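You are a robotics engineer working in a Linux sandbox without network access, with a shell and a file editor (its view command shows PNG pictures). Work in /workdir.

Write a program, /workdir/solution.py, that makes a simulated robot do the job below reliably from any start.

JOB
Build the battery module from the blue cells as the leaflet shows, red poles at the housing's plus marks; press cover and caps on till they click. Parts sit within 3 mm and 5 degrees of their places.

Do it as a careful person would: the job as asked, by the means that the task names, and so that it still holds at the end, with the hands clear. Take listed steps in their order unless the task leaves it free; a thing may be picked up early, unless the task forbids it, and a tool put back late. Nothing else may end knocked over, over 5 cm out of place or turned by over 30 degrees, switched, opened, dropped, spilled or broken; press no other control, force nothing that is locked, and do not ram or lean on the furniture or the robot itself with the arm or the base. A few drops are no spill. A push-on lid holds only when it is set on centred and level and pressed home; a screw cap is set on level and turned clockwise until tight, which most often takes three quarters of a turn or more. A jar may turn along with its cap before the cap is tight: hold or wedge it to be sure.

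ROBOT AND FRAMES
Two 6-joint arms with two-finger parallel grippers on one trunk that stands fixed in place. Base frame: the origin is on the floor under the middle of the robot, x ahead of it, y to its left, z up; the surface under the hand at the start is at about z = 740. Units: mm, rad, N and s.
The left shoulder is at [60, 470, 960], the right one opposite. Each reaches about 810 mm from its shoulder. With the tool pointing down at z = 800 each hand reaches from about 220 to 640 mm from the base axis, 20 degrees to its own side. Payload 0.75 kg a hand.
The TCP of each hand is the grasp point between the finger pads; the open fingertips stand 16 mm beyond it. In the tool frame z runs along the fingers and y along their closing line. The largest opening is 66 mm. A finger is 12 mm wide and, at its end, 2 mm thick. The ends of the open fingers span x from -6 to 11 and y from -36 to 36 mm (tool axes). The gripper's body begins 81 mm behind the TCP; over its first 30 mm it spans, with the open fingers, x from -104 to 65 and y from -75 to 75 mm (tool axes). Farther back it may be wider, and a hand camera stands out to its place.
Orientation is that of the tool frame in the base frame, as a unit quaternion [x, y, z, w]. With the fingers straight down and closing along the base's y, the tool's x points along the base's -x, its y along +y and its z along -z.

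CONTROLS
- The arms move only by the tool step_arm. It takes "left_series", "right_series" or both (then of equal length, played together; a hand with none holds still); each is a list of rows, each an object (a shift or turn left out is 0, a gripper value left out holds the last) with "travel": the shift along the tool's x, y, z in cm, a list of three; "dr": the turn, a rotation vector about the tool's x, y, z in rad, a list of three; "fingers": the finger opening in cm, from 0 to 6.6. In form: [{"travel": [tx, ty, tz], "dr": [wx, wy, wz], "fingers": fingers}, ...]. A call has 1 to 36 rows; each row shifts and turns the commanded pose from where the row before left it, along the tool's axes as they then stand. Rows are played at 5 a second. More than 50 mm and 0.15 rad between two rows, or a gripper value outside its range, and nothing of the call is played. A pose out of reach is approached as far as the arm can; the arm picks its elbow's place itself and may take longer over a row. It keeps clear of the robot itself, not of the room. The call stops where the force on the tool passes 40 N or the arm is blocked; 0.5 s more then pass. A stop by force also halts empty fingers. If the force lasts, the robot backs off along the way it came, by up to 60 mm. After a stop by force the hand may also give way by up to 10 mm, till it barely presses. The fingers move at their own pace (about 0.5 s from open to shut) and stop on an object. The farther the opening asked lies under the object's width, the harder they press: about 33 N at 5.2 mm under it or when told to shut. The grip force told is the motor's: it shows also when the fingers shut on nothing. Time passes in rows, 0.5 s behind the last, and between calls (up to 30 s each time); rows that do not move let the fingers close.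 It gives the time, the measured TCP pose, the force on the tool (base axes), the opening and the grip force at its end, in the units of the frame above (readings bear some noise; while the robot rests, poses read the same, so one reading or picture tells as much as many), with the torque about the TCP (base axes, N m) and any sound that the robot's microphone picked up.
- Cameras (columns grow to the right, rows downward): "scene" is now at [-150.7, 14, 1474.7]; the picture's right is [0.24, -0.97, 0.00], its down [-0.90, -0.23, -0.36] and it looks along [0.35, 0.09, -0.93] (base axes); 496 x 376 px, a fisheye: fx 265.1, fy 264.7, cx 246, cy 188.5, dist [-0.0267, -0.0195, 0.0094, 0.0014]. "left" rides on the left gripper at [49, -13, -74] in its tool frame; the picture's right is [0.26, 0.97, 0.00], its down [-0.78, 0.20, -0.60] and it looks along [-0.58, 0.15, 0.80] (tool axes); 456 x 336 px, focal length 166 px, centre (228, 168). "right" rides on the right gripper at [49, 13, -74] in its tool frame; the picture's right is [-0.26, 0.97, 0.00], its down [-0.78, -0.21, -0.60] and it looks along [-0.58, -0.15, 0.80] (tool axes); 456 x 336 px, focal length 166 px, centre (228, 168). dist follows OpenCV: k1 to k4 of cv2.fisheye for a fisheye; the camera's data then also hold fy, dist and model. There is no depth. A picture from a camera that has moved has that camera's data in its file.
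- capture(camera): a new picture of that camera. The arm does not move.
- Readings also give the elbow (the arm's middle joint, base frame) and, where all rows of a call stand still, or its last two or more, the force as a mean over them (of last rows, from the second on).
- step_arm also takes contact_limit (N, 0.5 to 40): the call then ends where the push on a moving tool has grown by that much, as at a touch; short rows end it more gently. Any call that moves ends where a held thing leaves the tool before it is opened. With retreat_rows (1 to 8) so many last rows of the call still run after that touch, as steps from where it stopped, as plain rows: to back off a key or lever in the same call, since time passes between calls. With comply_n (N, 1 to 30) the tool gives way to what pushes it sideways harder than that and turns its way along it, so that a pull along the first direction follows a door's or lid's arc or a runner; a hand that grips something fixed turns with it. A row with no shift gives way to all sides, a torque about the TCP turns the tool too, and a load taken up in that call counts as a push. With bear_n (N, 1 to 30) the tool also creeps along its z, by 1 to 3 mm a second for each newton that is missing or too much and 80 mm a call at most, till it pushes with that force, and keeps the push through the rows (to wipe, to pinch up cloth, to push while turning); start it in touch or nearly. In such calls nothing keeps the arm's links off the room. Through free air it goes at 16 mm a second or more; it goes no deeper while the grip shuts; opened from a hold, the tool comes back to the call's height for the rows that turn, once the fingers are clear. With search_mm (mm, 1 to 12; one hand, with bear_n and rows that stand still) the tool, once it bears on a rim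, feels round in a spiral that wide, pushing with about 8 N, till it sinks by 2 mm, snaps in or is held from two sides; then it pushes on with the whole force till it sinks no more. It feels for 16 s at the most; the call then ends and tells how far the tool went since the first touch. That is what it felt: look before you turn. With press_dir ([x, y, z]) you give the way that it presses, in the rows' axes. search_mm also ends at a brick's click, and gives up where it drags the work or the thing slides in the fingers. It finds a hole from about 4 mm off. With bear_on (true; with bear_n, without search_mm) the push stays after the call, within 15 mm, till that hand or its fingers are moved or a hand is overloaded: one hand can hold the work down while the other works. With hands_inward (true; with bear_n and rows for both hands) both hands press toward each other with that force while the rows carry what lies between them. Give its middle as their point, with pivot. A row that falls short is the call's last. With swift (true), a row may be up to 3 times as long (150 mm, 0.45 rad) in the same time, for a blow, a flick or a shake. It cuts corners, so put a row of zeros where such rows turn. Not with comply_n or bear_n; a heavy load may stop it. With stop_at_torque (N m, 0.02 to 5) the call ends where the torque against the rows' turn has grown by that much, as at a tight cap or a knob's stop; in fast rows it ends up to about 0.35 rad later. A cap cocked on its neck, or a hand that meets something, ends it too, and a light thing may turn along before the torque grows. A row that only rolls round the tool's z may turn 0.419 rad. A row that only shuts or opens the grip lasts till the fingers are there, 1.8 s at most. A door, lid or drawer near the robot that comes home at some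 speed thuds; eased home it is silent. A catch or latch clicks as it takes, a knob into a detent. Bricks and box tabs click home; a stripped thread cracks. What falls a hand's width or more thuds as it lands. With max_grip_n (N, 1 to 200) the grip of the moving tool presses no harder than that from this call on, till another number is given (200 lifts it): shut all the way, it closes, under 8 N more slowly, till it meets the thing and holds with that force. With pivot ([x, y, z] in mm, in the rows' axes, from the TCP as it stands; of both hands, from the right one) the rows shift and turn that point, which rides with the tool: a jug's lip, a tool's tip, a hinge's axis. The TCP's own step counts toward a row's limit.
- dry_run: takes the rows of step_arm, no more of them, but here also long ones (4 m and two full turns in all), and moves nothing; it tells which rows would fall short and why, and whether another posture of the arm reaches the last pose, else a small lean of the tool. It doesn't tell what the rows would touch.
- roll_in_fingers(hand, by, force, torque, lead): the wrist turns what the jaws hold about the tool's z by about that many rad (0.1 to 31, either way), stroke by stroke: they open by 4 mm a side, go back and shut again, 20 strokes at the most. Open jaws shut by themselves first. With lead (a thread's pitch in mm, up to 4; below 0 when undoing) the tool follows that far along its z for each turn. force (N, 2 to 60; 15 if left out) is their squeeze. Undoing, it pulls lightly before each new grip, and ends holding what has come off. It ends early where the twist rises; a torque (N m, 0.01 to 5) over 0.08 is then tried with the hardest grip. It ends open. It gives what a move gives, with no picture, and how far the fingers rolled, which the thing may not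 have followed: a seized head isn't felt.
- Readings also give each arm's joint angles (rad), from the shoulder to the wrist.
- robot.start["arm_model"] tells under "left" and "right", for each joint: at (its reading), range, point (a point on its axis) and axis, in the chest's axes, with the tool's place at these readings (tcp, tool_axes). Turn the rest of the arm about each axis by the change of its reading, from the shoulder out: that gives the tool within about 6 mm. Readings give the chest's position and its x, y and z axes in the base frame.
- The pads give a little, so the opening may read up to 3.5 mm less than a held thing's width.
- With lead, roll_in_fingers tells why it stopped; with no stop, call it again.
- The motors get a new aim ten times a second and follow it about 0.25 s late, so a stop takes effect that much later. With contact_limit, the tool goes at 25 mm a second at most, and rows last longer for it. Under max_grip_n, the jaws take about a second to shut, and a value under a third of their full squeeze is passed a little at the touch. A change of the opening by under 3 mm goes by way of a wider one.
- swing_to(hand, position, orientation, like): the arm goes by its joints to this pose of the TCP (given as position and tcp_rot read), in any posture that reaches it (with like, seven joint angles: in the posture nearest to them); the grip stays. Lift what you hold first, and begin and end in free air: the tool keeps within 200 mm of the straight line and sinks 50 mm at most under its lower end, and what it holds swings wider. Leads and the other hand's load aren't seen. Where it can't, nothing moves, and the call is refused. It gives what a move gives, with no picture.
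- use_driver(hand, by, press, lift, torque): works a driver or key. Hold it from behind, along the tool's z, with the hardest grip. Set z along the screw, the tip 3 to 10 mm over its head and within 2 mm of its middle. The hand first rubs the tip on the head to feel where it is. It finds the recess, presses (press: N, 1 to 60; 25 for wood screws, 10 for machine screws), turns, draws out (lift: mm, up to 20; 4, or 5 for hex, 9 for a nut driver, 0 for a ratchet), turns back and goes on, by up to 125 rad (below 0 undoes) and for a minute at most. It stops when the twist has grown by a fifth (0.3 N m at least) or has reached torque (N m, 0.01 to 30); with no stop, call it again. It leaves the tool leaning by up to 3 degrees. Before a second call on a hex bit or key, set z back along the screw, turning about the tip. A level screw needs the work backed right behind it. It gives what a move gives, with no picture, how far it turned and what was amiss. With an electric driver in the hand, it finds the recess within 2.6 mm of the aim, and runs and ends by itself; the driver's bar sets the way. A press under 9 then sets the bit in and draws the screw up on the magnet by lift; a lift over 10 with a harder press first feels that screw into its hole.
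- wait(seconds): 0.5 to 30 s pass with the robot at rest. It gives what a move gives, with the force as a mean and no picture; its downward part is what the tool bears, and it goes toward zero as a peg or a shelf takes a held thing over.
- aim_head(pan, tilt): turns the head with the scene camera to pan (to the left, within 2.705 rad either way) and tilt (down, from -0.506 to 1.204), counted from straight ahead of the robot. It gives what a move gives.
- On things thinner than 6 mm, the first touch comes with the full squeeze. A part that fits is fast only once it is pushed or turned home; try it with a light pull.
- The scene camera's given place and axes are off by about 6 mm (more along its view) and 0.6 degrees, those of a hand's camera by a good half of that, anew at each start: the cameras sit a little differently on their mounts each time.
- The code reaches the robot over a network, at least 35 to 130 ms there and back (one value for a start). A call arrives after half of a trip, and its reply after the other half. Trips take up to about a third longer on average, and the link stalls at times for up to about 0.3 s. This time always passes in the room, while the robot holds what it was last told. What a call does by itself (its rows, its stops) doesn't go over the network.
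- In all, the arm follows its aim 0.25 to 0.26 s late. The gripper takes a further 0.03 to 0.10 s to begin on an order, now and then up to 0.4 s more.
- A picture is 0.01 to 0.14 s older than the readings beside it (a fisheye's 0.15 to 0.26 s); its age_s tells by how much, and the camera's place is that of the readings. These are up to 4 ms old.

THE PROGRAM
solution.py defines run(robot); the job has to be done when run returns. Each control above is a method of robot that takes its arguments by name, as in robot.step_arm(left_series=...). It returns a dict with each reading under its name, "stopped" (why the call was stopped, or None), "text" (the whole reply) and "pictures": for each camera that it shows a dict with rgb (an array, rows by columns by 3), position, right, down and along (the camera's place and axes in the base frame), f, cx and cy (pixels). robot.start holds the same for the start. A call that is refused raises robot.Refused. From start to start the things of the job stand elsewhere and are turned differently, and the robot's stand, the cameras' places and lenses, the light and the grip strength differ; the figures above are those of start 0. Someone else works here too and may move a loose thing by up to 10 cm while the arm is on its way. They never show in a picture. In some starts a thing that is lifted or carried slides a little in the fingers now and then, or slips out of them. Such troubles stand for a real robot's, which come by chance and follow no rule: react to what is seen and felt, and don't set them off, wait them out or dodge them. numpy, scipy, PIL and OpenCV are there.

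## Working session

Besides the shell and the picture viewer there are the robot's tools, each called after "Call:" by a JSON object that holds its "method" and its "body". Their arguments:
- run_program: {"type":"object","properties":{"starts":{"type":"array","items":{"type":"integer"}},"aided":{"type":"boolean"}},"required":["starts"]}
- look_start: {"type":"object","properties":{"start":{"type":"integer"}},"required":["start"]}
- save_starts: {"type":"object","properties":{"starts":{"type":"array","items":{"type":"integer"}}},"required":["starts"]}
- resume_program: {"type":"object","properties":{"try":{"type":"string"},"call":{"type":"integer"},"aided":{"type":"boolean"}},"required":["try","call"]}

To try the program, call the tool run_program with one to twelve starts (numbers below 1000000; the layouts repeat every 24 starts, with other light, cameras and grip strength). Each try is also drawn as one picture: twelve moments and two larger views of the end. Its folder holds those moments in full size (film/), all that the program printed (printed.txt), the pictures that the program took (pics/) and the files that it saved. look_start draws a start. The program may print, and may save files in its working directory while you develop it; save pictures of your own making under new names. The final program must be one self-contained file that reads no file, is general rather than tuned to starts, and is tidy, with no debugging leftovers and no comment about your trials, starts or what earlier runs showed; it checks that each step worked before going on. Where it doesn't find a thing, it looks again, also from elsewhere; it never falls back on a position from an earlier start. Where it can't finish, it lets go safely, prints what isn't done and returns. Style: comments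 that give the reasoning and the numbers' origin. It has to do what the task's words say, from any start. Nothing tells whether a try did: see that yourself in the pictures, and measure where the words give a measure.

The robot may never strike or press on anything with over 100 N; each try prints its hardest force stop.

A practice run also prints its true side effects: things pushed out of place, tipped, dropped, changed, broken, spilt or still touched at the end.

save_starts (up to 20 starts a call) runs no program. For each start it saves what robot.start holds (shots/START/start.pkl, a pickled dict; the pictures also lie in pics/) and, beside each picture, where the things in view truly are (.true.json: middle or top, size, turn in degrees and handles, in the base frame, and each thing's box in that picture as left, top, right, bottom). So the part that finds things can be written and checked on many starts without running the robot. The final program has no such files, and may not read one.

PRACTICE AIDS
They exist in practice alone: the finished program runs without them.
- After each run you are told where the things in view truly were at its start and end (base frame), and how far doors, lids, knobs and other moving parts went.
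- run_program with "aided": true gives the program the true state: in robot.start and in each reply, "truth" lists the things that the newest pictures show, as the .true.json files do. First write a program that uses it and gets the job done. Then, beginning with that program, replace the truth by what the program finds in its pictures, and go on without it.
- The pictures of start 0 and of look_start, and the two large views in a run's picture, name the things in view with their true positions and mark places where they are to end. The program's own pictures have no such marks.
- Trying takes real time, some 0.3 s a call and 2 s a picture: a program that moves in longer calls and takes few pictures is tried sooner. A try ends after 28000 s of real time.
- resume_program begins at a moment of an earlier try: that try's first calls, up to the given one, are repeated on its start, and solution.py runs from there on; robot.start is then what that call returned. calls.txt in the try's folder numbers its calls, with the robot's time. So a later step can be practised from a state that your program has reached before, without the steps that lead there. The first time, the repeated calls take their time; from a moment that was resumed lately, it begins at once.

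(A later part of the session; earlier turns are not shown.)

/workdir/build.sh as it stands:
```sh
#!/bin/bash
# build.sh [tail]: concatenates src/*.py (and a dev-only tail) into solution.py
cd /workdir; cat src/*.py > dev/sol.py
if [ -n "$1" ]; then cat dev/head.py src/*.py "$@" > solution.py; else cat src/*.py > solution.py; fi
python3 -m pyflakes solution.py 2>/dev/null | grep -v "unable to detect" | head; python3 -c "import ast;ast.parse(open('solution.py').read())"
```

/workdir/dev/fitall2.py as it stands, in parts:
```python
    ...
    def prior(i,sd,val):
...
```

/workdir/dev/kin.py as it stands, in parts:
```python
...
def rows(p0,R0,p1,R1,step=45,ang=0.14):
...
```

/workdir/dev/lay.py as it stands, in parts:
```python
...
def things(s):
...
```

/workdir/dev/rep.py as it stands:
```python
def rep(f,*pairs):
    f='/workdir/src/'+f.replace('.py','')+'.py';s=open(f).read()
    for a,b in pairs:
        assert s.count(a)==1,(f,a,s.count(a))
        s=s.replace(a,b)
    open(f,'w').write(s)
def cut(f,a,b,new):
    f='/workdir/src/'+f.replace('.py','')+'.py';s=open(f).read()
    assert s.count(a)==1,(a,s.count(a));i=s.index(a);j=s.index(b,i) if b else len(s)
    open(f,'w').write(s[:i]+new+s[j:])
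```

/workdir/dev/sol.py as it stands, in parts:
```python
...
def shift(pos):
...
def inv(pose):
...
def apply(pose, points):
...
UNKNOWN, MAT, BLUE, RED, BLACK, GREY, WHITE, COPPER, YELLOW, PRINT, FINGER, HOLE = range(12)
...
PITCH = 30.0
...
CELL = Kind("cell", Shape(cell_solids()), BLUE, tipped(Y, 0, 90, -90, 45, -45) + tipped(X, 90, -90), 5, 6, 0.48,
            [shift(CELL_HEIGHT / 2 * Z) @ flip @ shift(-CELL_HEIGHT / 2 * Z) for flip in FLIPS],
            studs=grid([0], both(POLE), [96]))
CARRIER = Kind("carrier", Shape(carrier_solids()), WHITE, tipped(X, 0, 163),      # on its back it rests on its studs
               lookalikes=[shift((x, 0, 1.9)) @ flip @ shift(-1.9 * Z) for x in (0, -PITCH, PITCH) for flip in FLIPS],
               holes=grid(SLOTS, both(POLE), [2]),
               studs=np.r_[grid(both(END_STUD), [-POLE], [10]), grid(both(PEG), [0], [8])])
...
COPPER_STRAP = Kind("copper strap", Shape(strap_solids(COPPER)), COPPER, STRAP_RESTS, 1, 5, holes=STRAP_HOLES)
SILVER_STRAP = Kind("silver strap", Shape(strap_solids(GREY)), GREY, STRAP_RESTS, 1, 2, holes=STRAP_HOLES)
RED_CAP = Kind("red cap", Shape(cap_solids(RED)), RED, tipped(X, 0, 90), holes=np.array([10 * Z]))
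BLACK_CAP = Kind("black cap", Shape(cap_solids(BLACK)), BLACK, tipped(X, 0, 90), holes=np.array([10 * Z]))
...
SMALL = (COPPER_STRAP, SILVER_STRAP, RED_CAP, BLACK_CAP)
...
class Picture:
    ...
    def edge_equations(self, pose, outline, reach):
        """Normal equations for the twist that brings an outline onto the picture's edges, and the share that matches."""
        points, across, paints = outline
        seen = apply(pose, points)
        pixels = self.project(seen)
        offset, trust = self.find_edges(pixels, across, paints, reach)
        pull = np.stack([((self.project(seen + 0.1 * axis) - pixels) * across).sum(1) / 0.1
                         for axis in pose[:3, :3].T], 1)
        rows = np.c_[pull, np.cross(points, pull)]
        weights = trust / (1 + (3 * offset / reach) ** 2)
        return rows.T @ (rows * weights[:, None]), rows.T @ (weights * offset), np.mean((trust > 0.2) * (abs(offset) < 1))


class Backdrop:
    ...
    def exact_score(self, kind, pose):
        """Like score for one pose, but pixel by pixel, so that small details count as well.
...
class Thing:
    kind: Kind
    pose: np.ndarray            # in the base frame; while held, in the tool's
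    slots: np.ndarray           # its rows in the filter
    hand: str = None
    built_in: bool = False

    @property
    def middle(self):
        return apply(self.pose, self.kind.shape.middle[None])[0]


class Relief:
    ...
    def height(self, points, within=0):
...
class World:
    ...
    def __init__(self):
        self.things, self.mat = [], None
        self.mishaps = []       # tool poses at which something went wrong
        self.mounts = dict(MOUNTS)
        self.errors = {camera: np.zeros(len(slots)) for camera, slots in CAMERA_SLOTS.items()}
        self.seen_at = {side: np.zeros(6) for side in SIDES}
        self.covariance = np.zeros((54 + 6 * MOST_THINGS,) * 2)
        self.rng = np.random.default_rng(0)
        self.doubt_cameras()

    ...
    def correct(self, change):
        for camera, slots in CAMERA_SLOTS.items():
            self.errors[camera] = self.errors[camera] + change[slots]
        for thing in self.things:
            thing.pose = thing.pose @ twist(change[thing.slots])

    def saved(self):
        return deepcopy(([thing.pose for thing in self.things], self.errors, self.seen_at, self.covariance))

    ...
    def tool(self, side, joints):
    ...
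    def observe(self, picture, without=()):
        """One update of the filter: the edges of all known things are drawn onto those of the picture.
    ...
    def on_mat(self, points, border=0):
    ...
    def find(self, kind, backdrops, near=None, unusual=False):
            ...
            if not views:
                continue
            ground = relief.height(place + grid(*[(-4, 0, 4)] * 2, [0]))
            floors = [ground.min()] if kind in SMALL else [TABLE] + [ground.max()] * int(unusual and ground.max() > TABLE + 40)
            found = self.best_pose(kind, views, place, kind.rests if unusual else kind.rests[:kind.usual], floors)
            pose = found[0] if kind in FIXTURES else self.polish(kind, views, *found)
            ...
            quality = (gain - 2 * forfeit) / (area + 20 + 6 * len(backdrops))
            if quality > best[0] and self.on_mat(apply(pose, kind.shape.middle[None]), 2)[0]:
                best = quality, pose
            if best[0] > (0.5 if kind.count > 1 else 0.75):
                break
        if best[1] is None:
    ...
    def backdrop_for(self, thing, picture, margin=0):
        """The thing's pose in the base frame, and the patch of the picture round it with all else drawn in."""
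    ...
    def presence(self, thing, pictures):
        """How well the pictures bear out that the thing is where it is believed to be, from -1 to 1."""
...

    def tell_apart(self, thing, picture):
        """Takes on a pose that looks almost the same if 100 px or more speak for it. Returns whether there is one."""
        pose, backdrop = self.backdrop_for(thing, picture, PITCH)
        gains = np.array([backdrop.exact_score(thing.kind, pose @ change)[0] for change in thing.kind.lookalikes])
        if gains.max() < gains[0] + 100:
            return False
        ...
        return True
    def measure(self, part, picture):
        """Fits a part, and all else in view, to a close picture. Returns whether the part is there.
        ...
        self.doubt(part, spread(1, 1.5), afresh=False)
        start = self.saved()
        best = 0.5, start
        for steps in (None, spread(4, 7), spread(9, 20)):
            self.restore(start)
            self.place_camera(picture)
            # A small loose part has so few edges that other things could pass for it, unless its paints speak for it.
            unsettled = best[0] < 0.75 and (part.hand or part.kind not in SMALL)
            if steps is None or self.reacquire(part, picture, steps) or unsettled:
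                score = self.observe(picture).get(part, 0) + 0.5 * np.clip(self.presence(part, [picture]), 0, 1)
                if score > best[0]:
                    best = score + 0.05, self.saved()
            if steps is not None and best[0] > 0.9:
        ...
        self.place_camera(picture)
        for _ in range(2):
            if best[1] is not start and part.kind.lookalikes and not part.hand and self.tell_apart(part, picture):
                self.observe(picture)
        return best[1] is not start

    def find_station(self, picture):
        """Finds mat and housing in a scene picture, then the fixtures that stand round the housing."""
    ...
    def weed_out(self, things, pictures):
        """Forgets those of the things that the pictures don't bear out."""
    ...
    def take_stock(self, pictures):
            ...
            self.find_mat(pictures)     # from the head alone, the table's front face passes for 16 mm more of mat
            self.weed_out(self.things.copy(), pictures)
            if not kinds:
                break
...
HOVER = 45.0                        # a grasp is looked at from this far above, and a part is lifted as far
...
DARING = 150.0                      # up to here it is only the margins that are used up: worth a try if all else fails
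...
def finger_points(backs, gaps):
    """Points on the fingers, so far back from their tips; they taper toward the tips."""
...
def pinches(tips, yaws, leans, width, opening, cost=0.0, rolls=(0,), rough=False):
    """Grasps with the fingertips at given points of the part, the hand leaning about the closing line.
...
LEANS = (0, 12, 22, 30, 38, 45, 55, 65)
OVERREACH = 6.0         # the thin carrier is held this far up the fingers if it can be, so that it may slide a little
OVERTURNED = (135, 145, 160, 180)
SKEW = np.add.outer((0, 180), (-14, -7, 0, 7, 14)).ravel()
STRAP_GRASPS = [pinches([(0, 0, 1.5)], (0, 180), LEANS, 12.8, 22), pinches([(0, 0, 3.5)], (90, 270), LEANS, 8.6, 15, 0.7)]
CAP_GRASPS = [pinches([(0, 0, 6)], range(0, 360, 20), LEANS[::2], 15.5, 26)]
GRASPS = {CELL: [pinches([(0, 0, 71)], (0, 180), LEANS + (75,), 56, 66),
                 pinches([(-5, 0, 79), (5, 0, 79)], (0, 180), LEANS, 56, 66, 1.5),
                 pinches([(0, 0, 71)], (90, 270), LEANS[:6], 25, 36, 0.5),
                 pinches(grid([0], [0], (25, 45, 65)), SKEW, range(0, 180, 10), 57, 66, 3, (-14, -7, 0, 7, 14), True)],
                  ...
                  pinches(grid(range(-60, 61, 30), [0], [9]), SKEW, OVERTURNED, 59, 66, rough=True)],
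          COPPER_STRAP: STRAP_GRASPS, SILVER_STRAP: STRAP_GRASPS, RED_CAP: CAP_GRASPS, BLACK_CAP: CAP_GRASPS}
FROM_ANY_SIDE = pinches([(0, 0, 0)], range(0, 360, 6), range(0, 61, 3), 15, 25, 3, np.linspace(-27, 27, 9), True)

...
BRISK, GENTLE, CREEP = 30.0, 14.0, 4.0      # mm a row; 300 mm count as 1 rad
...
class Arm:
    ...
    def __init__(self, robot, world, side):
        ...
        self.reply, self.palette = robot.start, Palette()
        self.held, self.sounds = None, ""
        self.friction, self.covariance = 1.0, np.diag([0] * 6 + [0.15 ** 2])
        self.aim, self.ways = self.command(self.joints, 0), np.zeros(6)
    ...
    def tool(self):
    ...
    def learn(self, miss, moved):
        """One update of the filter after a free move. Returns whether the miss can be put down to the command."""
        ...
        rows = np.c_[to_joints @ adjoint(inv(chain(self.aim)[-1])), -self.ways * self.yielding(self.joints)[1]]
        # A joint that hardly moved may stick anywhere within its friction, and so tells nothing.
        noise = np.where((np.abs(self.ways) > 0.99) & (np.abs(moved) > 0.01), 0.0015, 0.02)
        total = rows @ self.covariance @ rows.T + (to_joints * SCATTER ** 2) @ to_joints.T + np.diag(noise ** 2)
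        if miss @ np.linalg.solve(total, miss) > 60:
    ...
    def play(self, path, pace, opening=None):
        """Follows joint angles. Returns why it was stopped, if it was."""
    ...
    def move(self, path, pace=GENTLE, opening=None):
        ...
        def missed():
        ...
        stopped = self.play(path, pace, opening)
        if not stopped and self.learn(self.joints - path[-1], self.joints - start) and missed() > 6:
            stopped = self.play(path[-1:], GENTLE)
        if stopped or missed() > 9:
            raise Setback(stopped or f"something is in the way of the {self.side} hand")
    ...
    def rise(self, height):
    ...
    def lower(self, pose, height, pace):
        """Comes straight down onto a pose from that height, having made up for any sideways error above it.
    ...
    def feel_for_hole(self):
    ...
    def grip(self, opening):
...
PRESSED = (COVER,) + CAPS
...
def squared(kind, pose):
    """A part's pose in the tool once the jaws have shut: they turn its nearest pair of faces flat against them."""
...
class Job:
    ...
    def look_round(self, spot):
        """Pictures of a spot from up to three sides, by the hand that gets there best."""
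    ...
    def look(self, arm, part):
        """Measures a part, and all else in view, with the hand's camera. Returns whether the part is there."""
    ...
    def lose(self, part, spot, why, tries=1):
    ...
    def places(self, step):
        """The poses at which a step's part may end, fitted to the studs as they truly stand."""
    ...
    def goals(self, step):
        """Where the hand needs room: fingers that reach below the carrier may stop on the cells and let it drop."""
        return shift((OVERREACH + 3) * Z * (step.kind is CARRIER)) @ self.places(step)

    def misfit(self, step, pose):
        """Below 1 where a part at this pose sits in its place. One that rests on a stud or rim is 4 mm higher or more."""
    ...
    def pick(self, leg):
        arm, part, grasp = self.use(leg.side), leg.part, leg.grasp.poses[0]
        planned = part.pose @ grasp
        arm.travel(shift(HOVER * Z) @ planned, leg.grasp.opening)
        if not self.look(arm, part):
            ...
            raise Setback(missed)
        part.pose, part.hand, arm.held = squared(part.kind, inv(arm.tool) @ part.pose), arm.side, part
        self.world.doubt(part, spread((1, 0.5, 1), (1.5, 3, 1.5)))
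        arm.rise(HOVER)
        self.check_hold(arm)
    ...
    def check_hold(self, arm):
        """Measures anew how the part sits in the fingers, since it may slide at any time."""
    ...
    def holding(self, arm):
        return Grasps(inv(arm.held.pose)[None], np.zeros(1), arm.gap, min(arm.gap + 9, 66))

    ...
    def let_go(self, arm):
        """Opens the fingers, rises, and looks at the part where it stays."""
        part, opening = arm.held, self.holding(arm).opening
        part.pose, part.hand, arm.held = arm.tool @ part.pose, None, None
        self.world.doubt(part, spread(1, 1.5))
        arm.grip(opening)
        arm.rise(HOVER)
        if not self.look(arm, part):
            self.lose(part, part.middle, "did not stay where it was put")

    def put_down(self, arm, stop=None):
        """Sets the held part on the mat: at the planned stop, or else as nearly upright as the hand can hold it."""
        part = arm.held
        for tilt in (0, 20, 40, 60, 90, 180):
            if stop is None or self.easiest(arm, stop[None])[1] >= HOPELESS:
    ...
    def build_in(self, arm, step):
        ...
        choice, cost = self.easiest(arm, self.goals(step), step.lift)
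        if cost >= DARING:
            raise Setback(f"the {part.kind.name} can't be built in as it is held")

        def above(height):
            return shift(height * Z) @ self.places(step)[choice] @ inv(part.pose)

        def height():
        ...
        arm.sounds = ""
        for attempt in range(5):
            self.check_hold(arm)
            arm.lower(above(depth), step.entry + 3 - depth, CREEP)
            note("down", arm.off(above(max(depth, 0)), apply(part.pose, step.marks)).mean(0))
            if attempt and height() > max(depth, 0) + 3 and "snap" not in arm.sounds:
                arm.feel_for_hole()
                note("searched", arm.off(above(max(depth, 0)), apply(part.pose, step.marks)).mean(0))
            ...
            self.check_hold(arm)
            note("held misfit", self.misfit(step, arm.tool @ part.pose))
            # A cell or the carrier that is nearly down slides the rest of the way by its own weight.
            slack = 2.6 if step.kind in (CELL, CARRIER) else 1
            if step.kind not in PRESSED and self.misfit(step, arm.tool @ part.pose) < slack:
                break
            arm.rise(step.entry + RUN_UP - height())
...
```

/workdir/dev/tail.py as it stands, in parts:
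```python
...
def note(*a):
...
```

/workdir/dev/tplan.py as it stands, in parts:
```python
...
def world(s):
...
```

```bash
cd /workdir/dev && cat > /tmp/e.py <<'E'
from rep import *
rep('c_pictures',
('''        return rows.T @ (rows * weights[:, None]), rows.T @ (weights * offset), np.mean((trust > 0.2) * (abs(offset) < 1))
''','''        faint = np.isin(paints, (GREY, WHITE)).all(0) & (trust <= 0.2)     # metal on white may show no edge at all
        share = np.average((trust > 0.2) & (abs(offset) < 1), weights=1 - 0.6 * faint)
        return rows.T @ (rows * weights[:, None]), rows.T @ (weights * offset), share
'''))
rep('d_world',
('''        start = self.saved()
        best = 0.5, start
''','''        start = self.saved()
        best = 0.5, start

        def fit():
            self.covariance = prior.copy()
            return self.observe(picture).get(part, 0) + 0.5 * np.clip(self.presence(part, [picture]), 0, 1)

'''),
('''                score = self.observe(picture).get(part, 0) + 0.5 * np.clip(self.presence(part, [picture]), 0, 1)
                if score > best[0]:
''','''                prior = self.covariance
                score = fit()
                if steps is None and score < best[0]:       # the first fit may only have brought the right edges in reach
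                    score = fit()
                if score > best[0] and (part.hand or self.on_mat(part.middle)):
'''),
('''    def tell_apart(self, thing, picture):
        """Takes on a pose that looks almost the same if 100 px or more speak for it. Returns whether there is one."""
        pose, backdrop = self.backdrop_for(thing, picture, PITCH)
        gains = np.array([backdrop.exact_score(thing.kind, pose @ change)[0] for change in thing.kind.lookalikes])
''','''    def tell_apart(self, thing, pictures):
        """Takes on a pose that looks almost the same if 100 px or more speak for it. Returns whether there is one."""
        gains = sum(np.array([backdrop.exact_score(thing.kind, pose @ change)[0] for change in thing.kind.lookalikes])
                    for pose, backdrop in (self.backdrop_for(thing, picture, PITCH) for picture in pictures))
'''),
('self.tell_apart(part, picture):','self.tell_apart(part, [picture]):'),
('''            self.weed_out(self.things.copy(), pictures)
''','''            for thing in self.things:
                if thing.kind.lookalikes and kinds:
                    self.tell_apart(thing, pictures)
            self.weed_out(self.things.copy(), pictures)
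'''))
rep('e_plans',
('OVERREACH = 6.0 ','OVERREACH = 5.0 '),
('''STRAP_GRASPS = [pinches([(0, 0, 1.5)], (0, 180), LEANS, 12.8, 22), pinches([(0, 0, 3.5)], (90, 270), LEANS, 8.6, 15, 0.7)]
''','''ACROSS_STRAP = pinches([(0, 0, 1.5)], (0, 180), LEANS, 12.8, 22)
ALONG_STRAP = pinches([(0, 0, 3.5)], (90, 270), LEANS, 8.6, 15, 0.7)    # the tall end studs leave no room for this one
'''),
('LEANS[:6], 25, 36, 0.5),','LEANS[:6], 25, 36, 4),      # hides from the camera how the cell tilts'),
('''          COPPER_STRAP: STRAP_GRASPS, SILVER_STRAP: STRAP_GRASPS, RED_CAP: CAP_GRASPS, BLACK_CAP: CAP_GRASPS}
''','''          COPPER_STRAP: [ACROSS_STRAP, ALONG_STRAP], SILVER_STRAP: [ACROSS_STRAP, replace(ALONG_STRAP, rough=True)],
          RED_CAP: CAP_GRASPS, BLACK_CAP: CAP_GRASPS}
'''))
rep('f_arms',
('''        # A joint that hardly moved may stick anywhere within its friction, and so tells nothing.
        noise = np.where((np.abs(self.ways) > 0.99) & (np.abs(moved) > 0.01), 0.0015, 0.02)
''','''        # A joint that hardly moved may stick anywhere within its friction, and so tells only of a miss beyond that.
        noise = np.where(np.abs(miss) > 0.015, 0.009, 0.02)
        noise[(np.abs(self.ways) > 0.99) & (np.abs(moved) > 0.01)] = 0.0015
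'''),
('''        if not stopped and self.learn(self.joints - path[-1], self.joints - start) and missed() > 6:
            stopped = self.play(path[-1:], GENTLE)
''','''        for _ in range(2):
            if stopped or not self.learn(self.joints - path[-1], self.joints - start) or missed() < 6:
                break
            start = self.joints
            stopped = self.play(path[-1:], GENTLE)
'''),
('        self.held, self.sounds = None, ""\n','        self.held, self.opening, self.sounds = None, 66, ""\n'))
rep('g_job',
('''squared(part.kind, inv(arm.tool) @ part.pose), arm.side, part
''','''squared(part.kind, inv(arm.tool) @ part.pose), arm.side, part
        arm.opening = min(max(leg.grasp.opening, arm.gap + 5), 66)
'''),
('arm.gap, min(arm.gap + 9, 66))','arm.gap, arm.opening)'),
('''        part, opening = arm.held, self.holding(arm).opening
''','''        part = arm.held
'''),
('''        arm.grip(opening)
        arm.rise(HOVER)
        if not self.look(arm, part):
''','''        arm.grip(arm.opening)
        arm.rise(HOVER)
        if not self.look(arm, part) and not any(self.world.measure(part, view) for view in self.look_round(part.middle)):
'''),
('''        if cost >= DARING:
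            raise''','''        if cost >= DARING:
            self.world.mishaps.append(self.places(step)[choice] @ inv(part.pose))
            raise'''),
('''        def above(height):
            return shift(height * Z) @ self.places(step)[choice] @ inv(part.pose)
''','''        def drop():
            """Fingers that reach below the carrier stop on the cells; it falls the rest of the way."""
            tips = apply(inv(part.pose), finger_points([0], [arm.gap]))
            return max(0, -tips[:, 2].min()) if step.kind is CARRIER else 0

        def above(height):
            return shift((height + drop()) * Z) @ self.places(step)[choice] @ inv(part.pose)
'''),
('''        for attempt in range(5):
            self.check_hold(arm)
            arm.lower(above(depth), step.entry + 3 - depth, CREEP)
''','''        for attempt, sway in enumerate((0, 0, 2.5, -2.5, 0)):
            self.check_hold(arm)
            # Seen from above, a cell's tilt between the pads is vague, and its foot with it: both sides are tried.
            aside = shift(sway * np.cross(arm.tool[:3, 1], Z) * (step.kind is CELL))
            arm.lower(aside @ above(depth), step.entry + 3 - depth, CREEP)
'''),
('''            if attempt and height() > max(depth, 0) + 3 and "snap" not in arm.sounds:
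                arm.feel_for_hole()''','''            if attempt and step.kind in SMALL + PRESSED and height() > 3 and "snap" not in arm.sounds:
                arm.feel_for_hole()'''),
('''            note("held misfit", self.misfit(step, arm.tool @ part.pose))
            # A cell or the carrier that is nearly down slides the rest of the way by its own weight.
            slack = 2.6 if step.kind in (CELL, CARRIER) else 1
            if step.kind not in PRESSED and self.misfit(step, arm.tool @ part.pose) < slack:
''','''            misfit = self.misfit(step, shift(-drop() * Z) @ arm.tool @ part.pose)
            note("held misfit", misfit)
            # A cell or the carrier that is nearly down slides the rest of the way by its own weight.
            if step.kind not in PRESSED and misfit < {CELL: 2.6, CARRIER: 1.5}.get(step.kind, 1):
'''),
('''        return shift((OVERREACH + 3) * Z * (step.kind is CARRIER)) @ self.places(step)''',
'''        return shift((OVERREACH + 3) * Z * (step.kind is CARRIER)) @ self.places(step)'''))
E
PYTHONPATH=. python3 /tmp/e.py && cd .. && cat src/*.py > dev/sol.py && cd dev && cat all.sh tjob.py && export OMP_NUM_THREADS=1 && python3 t18.py 019_start149:91
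```

```text
#!/bin/bash
# all.sh script : runs script on both halves of the layouts
cd /workdir; cat src/*.py > dev/sol.py; cd dev; export OMP_NUM_THREADS=1
python3 $1 "range(48,60)" > /tmp/o1 2>&1 & python3 $1 "range(60,72)" > /tmp/o2 2>&1; wait; cat /tmp/o1 /tmp/o2 | cut -c1-${2:-120}
# dry simulation of the job's decisions on surveyed worlds (no robot)
from tplan import *
import sol
class Fake(Job):
    def __init__(s,w): s.world=w;s.steps=leaflet();s.lost=[];s.arms={};s.o=[]
    def pick(s,leg):
        s.leg=leg;T=leg.part.pose@leg.grasp.poses[0]
        s.o.append((f"[{leg.part.kind.name[:3]}{leg.part.middle[:2].round().astype(int)}" if not leg.home and (leg.cost>15 or s.room) else '')+tag(leg)+(f':{leg.cost:.0f}' if leg.cost>15 else '')+('D' if leg.part.kind is CARRIER and apply(leg.grasp.poses[0],TIP[None])[0,2]<-1 else '')+(']' if not leg.home and (leg.cost>15 or s.room) else ''));return None
    def put_down(s,arm,stop=None):
        l=s.leg
        if stop is None:
            for tilt in (0,20,40,60,90,180):
                st=free_places(s.world,s.world.relief(l.part),l.part.kind,6000,tilt);c=effort(s.world,s.world.relief(l.part),l.side,l.grasp,st)[0]
                if c.min()<HOPELESS: break
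            stop=st[c.argmin()];s.o.append(f'(t{tilt})');stop=l.part.kind.resting(np.eye(4),(*stop[:2,3],TABLE),0)
        l.part.pose=stop
    def build_in(s,arm,step): s.leg.part.pose=s.places(step)[0];step.part=s.leg.part;step.part.built_in=True
    def search(s,*a): pass
    def recover(s): pass
sol.note=lambda *a:None
if __name__=='__main__':
  for n in eval(sys.argv[1]):
    j=Fake(world(n));t0=time.time();j.room=True;j.attempt(j.make_room);j.room=False
    for step in j.steps:
        if not j.attempt(j.advance,step,tries=5): j.o.append('FAIL '+step.kind.name)
    print(n,'%.0fs'%(time.time()-t0),' '.join(j.o),flush=True)
019_start149:91 agree 0.55 others [np.float64(0.35), np.float64(0.81), np.float64(0.7), np.float64(1.0), np.float64(0.13), np.float64(0.51), np.float64(0.89), np.float64(0.66), np.float64(0.76)] [-0.1  0.   0.6]
019_start149:91 agree 0.65 others [np.float64(0.32), np.float64(0.8), np.float64(0.72), np.float64(1.0), np.float64(0.32), np.float64(0.62), np.float64(0.89), np.float64(0.69), np.float64(0.79)] [ 0.5 -0.1  1.2]
019_start149:91 agree 0.68 others [np.float64(0.3), np.float64(0.83), np.float64(0.72), np.float64(1.0), np.float64(0.58), np.float64(0.49), np.float64(0.94), np.float64(0.69), np.float64(0.79)] [ 0.8 -0.2  1.6]
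  low trust 0.1 far 0.26
```

```bash
cd /workdir/dev && export OMP_NUM_THREADS=1 && (python3 tlook.py '019_start14[89],019_start15[0-3]' > /tmp/l1 2>&1 & python3 tlook.py '019_start15[4-8],019_start167' > /tmp/l2 2>&1; wait); grep -h -E "False e0|^\(|time|Error" /tmp/l1 /tmp/l2 | cut -c1-170
```

```text
153/snap103 red cap None False e0 [-56.8  -2.9  -0.1] e [-56.8  -2.9  -0.1] ag [  0.   0. -10. -10.] pr -0.93
('black cap', False) 12 mean [-0.1  0.3 -1. ] sd [0.4 0.6 0.9]
('black cap', True) 12 mean [-0.1  0.6 -1.2] sd [0.7 0.8 0.8]
('carrier', False) 19 mean [0. 0. 1.] sd [0.4 0.4 1.1]
('carrier', True) 32 mean [0.1 0.1 0.4] sd [0.5 0.6 0.5]
('cell', False) 98 mean [0.1 0.3 0.2] sd [0.8 0.9 0.9]
('cell', True) 168 mean [ 0.1  0.2 -0.4] sd [0.6 0.7 0.9]
('copper strap', False) 62 mean [0.1 0.3 0.2] sd [0.5 0.7 1. ]
('copper strap', True) 91 mean [-0.3  0.4 -0.6] sd [0.8 0.7 0.8]
('cover', False) 10 mean [ 0.1 -0.   0.6] sd [0.5 0.6 0.4]
('cover', True) 10 mean [-0.4 -0.1  0.4] sd [0.6 0.6 0.3]
('red cap', False) 12 mean [ 0.2  0.2 -1.3] sd [0.7 0.5 1.3]
('red cap', True) 12 mean [ 0.1  0.5 -1.2] sd [0.9 0.8 1.1]
('silver strap', False) 62 mean [-0.3  0.   0.9] sd [0.8 0.9 0.9]
('silver strap', True) 137 mean [-0.2  0.4  0.1] sd [1.3 1.1 1.1]
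time 0.33575630864581546
157/snap072 copper strap None False e0 [-54.1  79.6   1. ] e [-54.1  79.6   1. ] ag [  0.   0. -10. -10.] pr -0.97
167/snap063 copper strap None False e0 [ 24.1 -81.7   0.8] e [ 24.1 -81.7   0.8] ag [  0.   0. -10. -10.] pr -0.98
167/snap118 black cap None False e0 [-392.1  -13.8    7.9] e [-392.1  -13.8    7.9] ag [0.  0.2 2.8 1.3] pr -0.39
('black cap', False) 10 mean [-0.2  0.1 -1. ] sd [0.6 0.5 1.4]
('black cap', True) 10 mean [-0.6  0.3 -1.3] sd [1.  0.7 0.6]
('carrier', False) 15 mean [ 0.  -0.   0.4] sd [0.6 0.6 0.6]
('carrier', True) 25 mean [0.1 0.  0.1] sd [0.6 0.6 0.6]
('cell', False) 104 mean [0.1 0.3 0.1] sd [0.7 0.9 0.8]
('cell', True) 182 mean [ 0.   0.2 -0.3] sd [0.6 0.8 0.8]
('copper strap', False) 72 mean [-0.   0.2  0.4] sd [0.8 0.6 0.9]
('copper strap', True) 116 mean [-0.1  0.3  0. ] sd [0.6 0.7 0.9]
('cover', False) 14 mean [-0.3 -0.1  0.5] sd [0.7 0.6 0.4]
('cover', True) 14 mean [-0.3  0.   0.5] sd [0.7 0.4 0.5]
('red cap', False) 16 mean [ 0.1  0.1 -0.9] sd [0.5 0.6 1. ]
('red cap', True) 16 mean [ 0.1  0.2 -1. ] sd [0.6 0.6 0.8]
('silver strap', False) 34 mean [-0.   0.2  0.4] sd [0.8 0.7 0.8]
('silver strap', True) 55 mean [-0.1  0.2  0.3] sd [0.7 0.6 1. ]
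time 0.32512095587213613
```

```bash
cd /workdir/dev && grep -h -E "black cap" /tmp/l2 | cut -c1-170 | head -20; ./all.sh tjob.py 260
```

```text
154/snap113 black cap None True e0 [nan nan nan] e [nan nan nan] ag [1.4 1.4 2.7 0.2] pr 0.82
154/snap114 black cap None True e0 [nan nan nan] e [nan nan nan] ag [1.1 1.  0.5 1.5] pr 0.75
154/snap115 black cap None True e0 [nan nan nan] e [nan nan nan] ag [0.7 0.7 3.5] pr 0.79
154/snap116 black cap None True e0 [nan nan nan] e [nan nan nan] ag [4.3 2.6] pr 0.86
154/snap117 black cap None True e0 [nan nan nan] e [nan nan nan] ag [3.1 3.2 2.6] pr 0.86
154/snap118 black cap None True e0 [nan nan nan] e [nan nan nan] ag [3.3 3.7 2.7] pr 0.64
154/snap119 black cap None True e0 [nan nan nan] e [nan nan nan] ag [1.2 1.2 2.4 2.8] pr 0.83
154/snap120 black cap None True e0 [ 386.8 -143.8   -2.7] e [ 385.2 -145.2   -2. ] ag [4.7 3.1] pr 0.76
154/snap121 black cap None True e0 [nan nan nan] e [nan nan nan] ag [2.7 3.3 4.6] pr 0.30
154/snap122 black cap None True e0 [nan nan nan] e [nan nan nan] ag [0.3 0.3 2.6 2.8] pr 0.57
154/snap123 black cap None True e0 [nan nan nan] e [nan nan nan] ag [2.6 2.7 5.2 4.2] pr 0.27
154/snap124 black cap None True e0 [nan nan nan] e [nan nan nan] ag [0.  0.  4.2 5.4] pr 0.31
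154/snap125 black cap None True e0 [nan nan nan] e [nan nan nan] ag [0.  0.  1.8 3. ] pr 0.89
154/snap126 black cap None True e0 [nan nan nan] e [nan nan nan] ag [3.1 2.9 4.7] pr 0.83
156/snap112 black cap None True e0 [ 0.5  0.6 -4.1] e [-0.1  1.  -3.9] ag [8.1] pr 0.27
167/snap110 black cap None True e0 [-324.7  -17.7   -0.3] e [-318.3    3.1   21.1] ag [1.  1.2 0.8 2.7] pr 0.88
167/snap111 black cap None True e0 [-321.1   -3.4   12. ] e [-326.3  -19.7   22.5] ag [0.  0.  4.7] pr 0.88
167/snap112 black cap None True e0 [-349.2  -19.7   20.5] e [-349.2  -19.5   20.9] ag [3.7 3.6 3.5] pr 0.88
167/snap113 black cap None True e0 [-366.6  -18.6   51.2] e [-361.4  -30.8   47.9] ag [0.  0.  3.  2.9] pr 0.75
167/snap114 black cap None True e0 [nan nan nan] e [nan nan nan] ag [2.9 3.8 2.6] pr 0.85
48 16s l12 l0 l12 l0 l12 l l12 r30D l0 l12 l12 r38 r30 l45 r12 r38 l22 r22
49 17s [cop[572  91]l~] [sil[609 207]l~] l12 l22 l30 l12 l22 l r30 r30D l12 l30 r30 r45 r45 l0 l30 r30 l0 r22
50 22s r55 l38 l r12 l l38 l r22 [cel[644 332]l~:18] r r12 r12 r30 r12 r12 r30x r12x r38 r45 r12 r38 r22
51 19s [sil[585  79]l~] l12 l0 l12 l0 l0 l12 r l0 l0 l30 l30 rx l0 rx l0 l12 l22 l38 l22 l22
52 15s l12 l22 l30 l12 l22 l r12 r0 r30 r12 r12 r30x r38 l12 l38 r22 r38 r22
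53 23s [sil[397 -27]r~] [red[610 -44]r] l22 l38 r0 l38 l r12 l r12 r12D r30 r22 r12 r22 r0 l22 r12 r12 r38 r38
54 16s [car[600 -59]r~] l12 l22 l30 l12 l22 [cel[289 388]l~:18] l r22 r30 l12 r45 r30 r38 r30 l0 r12 r38 l38 r22
55 19s l12 l22 l30 l12 [cel[257 230]l~:17] l r12 [cel[606 165]l~:17] l r22 r r12 l30x r22 r12 r22 r12 r30 l45 r22 l0 r0
56 15s l12 l22 l30 l12 l22 l r22 l22 l12x r45 r30 r38 r30 r~ l0 r12 r38 l0 l38
57 23s [cop[608 -16]r~] l22 l38 l r12 l38 l r22 lx r12 r12D l30 r22 r12 r38x r22 l22 r0 r12 l22 l r0
58 19s [cov[660 -92]r~] l22 l38 l r30 l38 l r45 [cel[682 198]l~:24] l r30 r l30 l30 r45 r38x r45x r22 r~ l12 r12 r38 l22 r55
59 25s [cop[ 609 -120]r~] [cop[575  17]l~:130] l22 l38 l r12 l38 l45 lx r12 r12D r30 r22 r12 r22 l38 r~ l12 r12 r12 l22 r22
60 25s r38 l38 l r12 l38 l r22 l r12 r12D r38 r22 r12 r30 r12 l12 r12 r22 l22 l r0
61 21s [red[575  44]l~] l12 l30 l38 l22 l r30 l r22 r30D l22 r30 r22 l12 r22 r45 r12 r30 l0 r22
62 15s [cop[ 694 -304]r~] l12 l22 l30 l12 l22 l38 r12 l12 r22 r12 l12 l38x l12 r12 r12 l38 r0
63 19s [cop[545  49]l~] l12 l0 l12 l0 l0 [cel[249 415]l~:18] l l22 r30D l0 l0 r30 l12x r22 l0 l12 r38 l22 l22
64 24s [cop[554 -41]r~] [sil[562 113]l~] [red[523   9]l] l12 l12 l22 l0 l12 l r22 r22D l0 l12 r12 r30 r12 l0 r12 r22 l0 r0
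65 19s [sil[613 -42]r~] l22 l38 l r12 l38 r38 [cel[656 348]l~:16] r r0 r12D r30 r22 r12 r12 r0 l12 r0 r12 r38 r0
66 22s [cop[608 -31]r~] l22 l38 l r12 l38 l r12 l~ r12 r12D l22 r22 r12 r12 r12x l12 r0 r12 r38 r55
67 19s [cop[579 -81]r] l22 l38 l r12 l38 l r12 l r12 r12 r30 r22 r12 r22 r38x l12 r12 r22 l22 r22
68 17s [sil[543  50]l~] l12 l0 l12 l0 l0 [cel[595 303]l~:17] l l12 r30 l0 l30x r30 l30x r45x l12 l12 r30 l22 l22
69 24s [sil[ 674 -123]r~] [sil[588 114]l~] l12 l0 l12 l0 l12 l12 r l22 l0 l0 rx l12 rx l0 rx l0 l12 l12 r l0 l22 l22
70 21s r45 l38 l r12 l r30 l r12 [cel[273 291]l~:16] r r12 r22 r30 r22 r12 r12 r30 r30 r12 r12 l22 r0
Setback: no copper strap is to be seen
71 22s [cop[604  -8]r~:17] l12 l22 l30 l38 l l22 l~ r22 l22 l12 r38 r30 r38 r FAIL copper strap l12 r22 l22 r l0 r22
```

```bash
cd /workdir/dev && cat > /tmp/e.py <<'E'
from rep import *
rep('d_world',
('''    built_in: bool = False
''','''    built_in: bool = False
    failed_picks: int = 0
'''),
('''        self.mishaps = []       # tool poses at which something went wrong
''','''        self.mishaps = []       # tool poses at which something went wrong
        self.mirages = []       # places where a part seemed to lie but could not be picked up
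'''),
('''            if quality > best[0] and self.on_mat(apply(pose, kind.shape.middle[None]), 2)[0]:
''','''            middle = apply(pose, kind.shape.middle[None])[0]
            if any(np.linalg.norm(middle - mirage) < 40 for mirage in self.mirages):
                quality /= 2
            if quality > best[0] and self.on_mat(middle, 2):
'''))
rep('g_job',
('''        planned = part.pose @ grasp
''','''        part.failed_picks += 1
        if part.failed_picks > 4:
            self.world.mirages.append(part.middle)
            self.lose(part, None, "may not be there at all")
        planned = part.pose @ grasp
'''),
('''        arm.opening = min(max(leg.grasp.opening, arm.gap + 5), 66)
''','''        part.failed_picks, arm.opening = 0, min(max(leg.grasp.opening, arm.gap + 5), 66)
'''))
E
PYTHONPATH=. python3 /tmp/e.py && cd .. && ./build.sh dev/tail.py && cp -r src /tmp/src_020 && cat dev/head.py
```

```text
import os; os.environ["OMP_NUM_THREADS"]=os.environ["OPENBLAS_NUM_THREADS"]="1"
```

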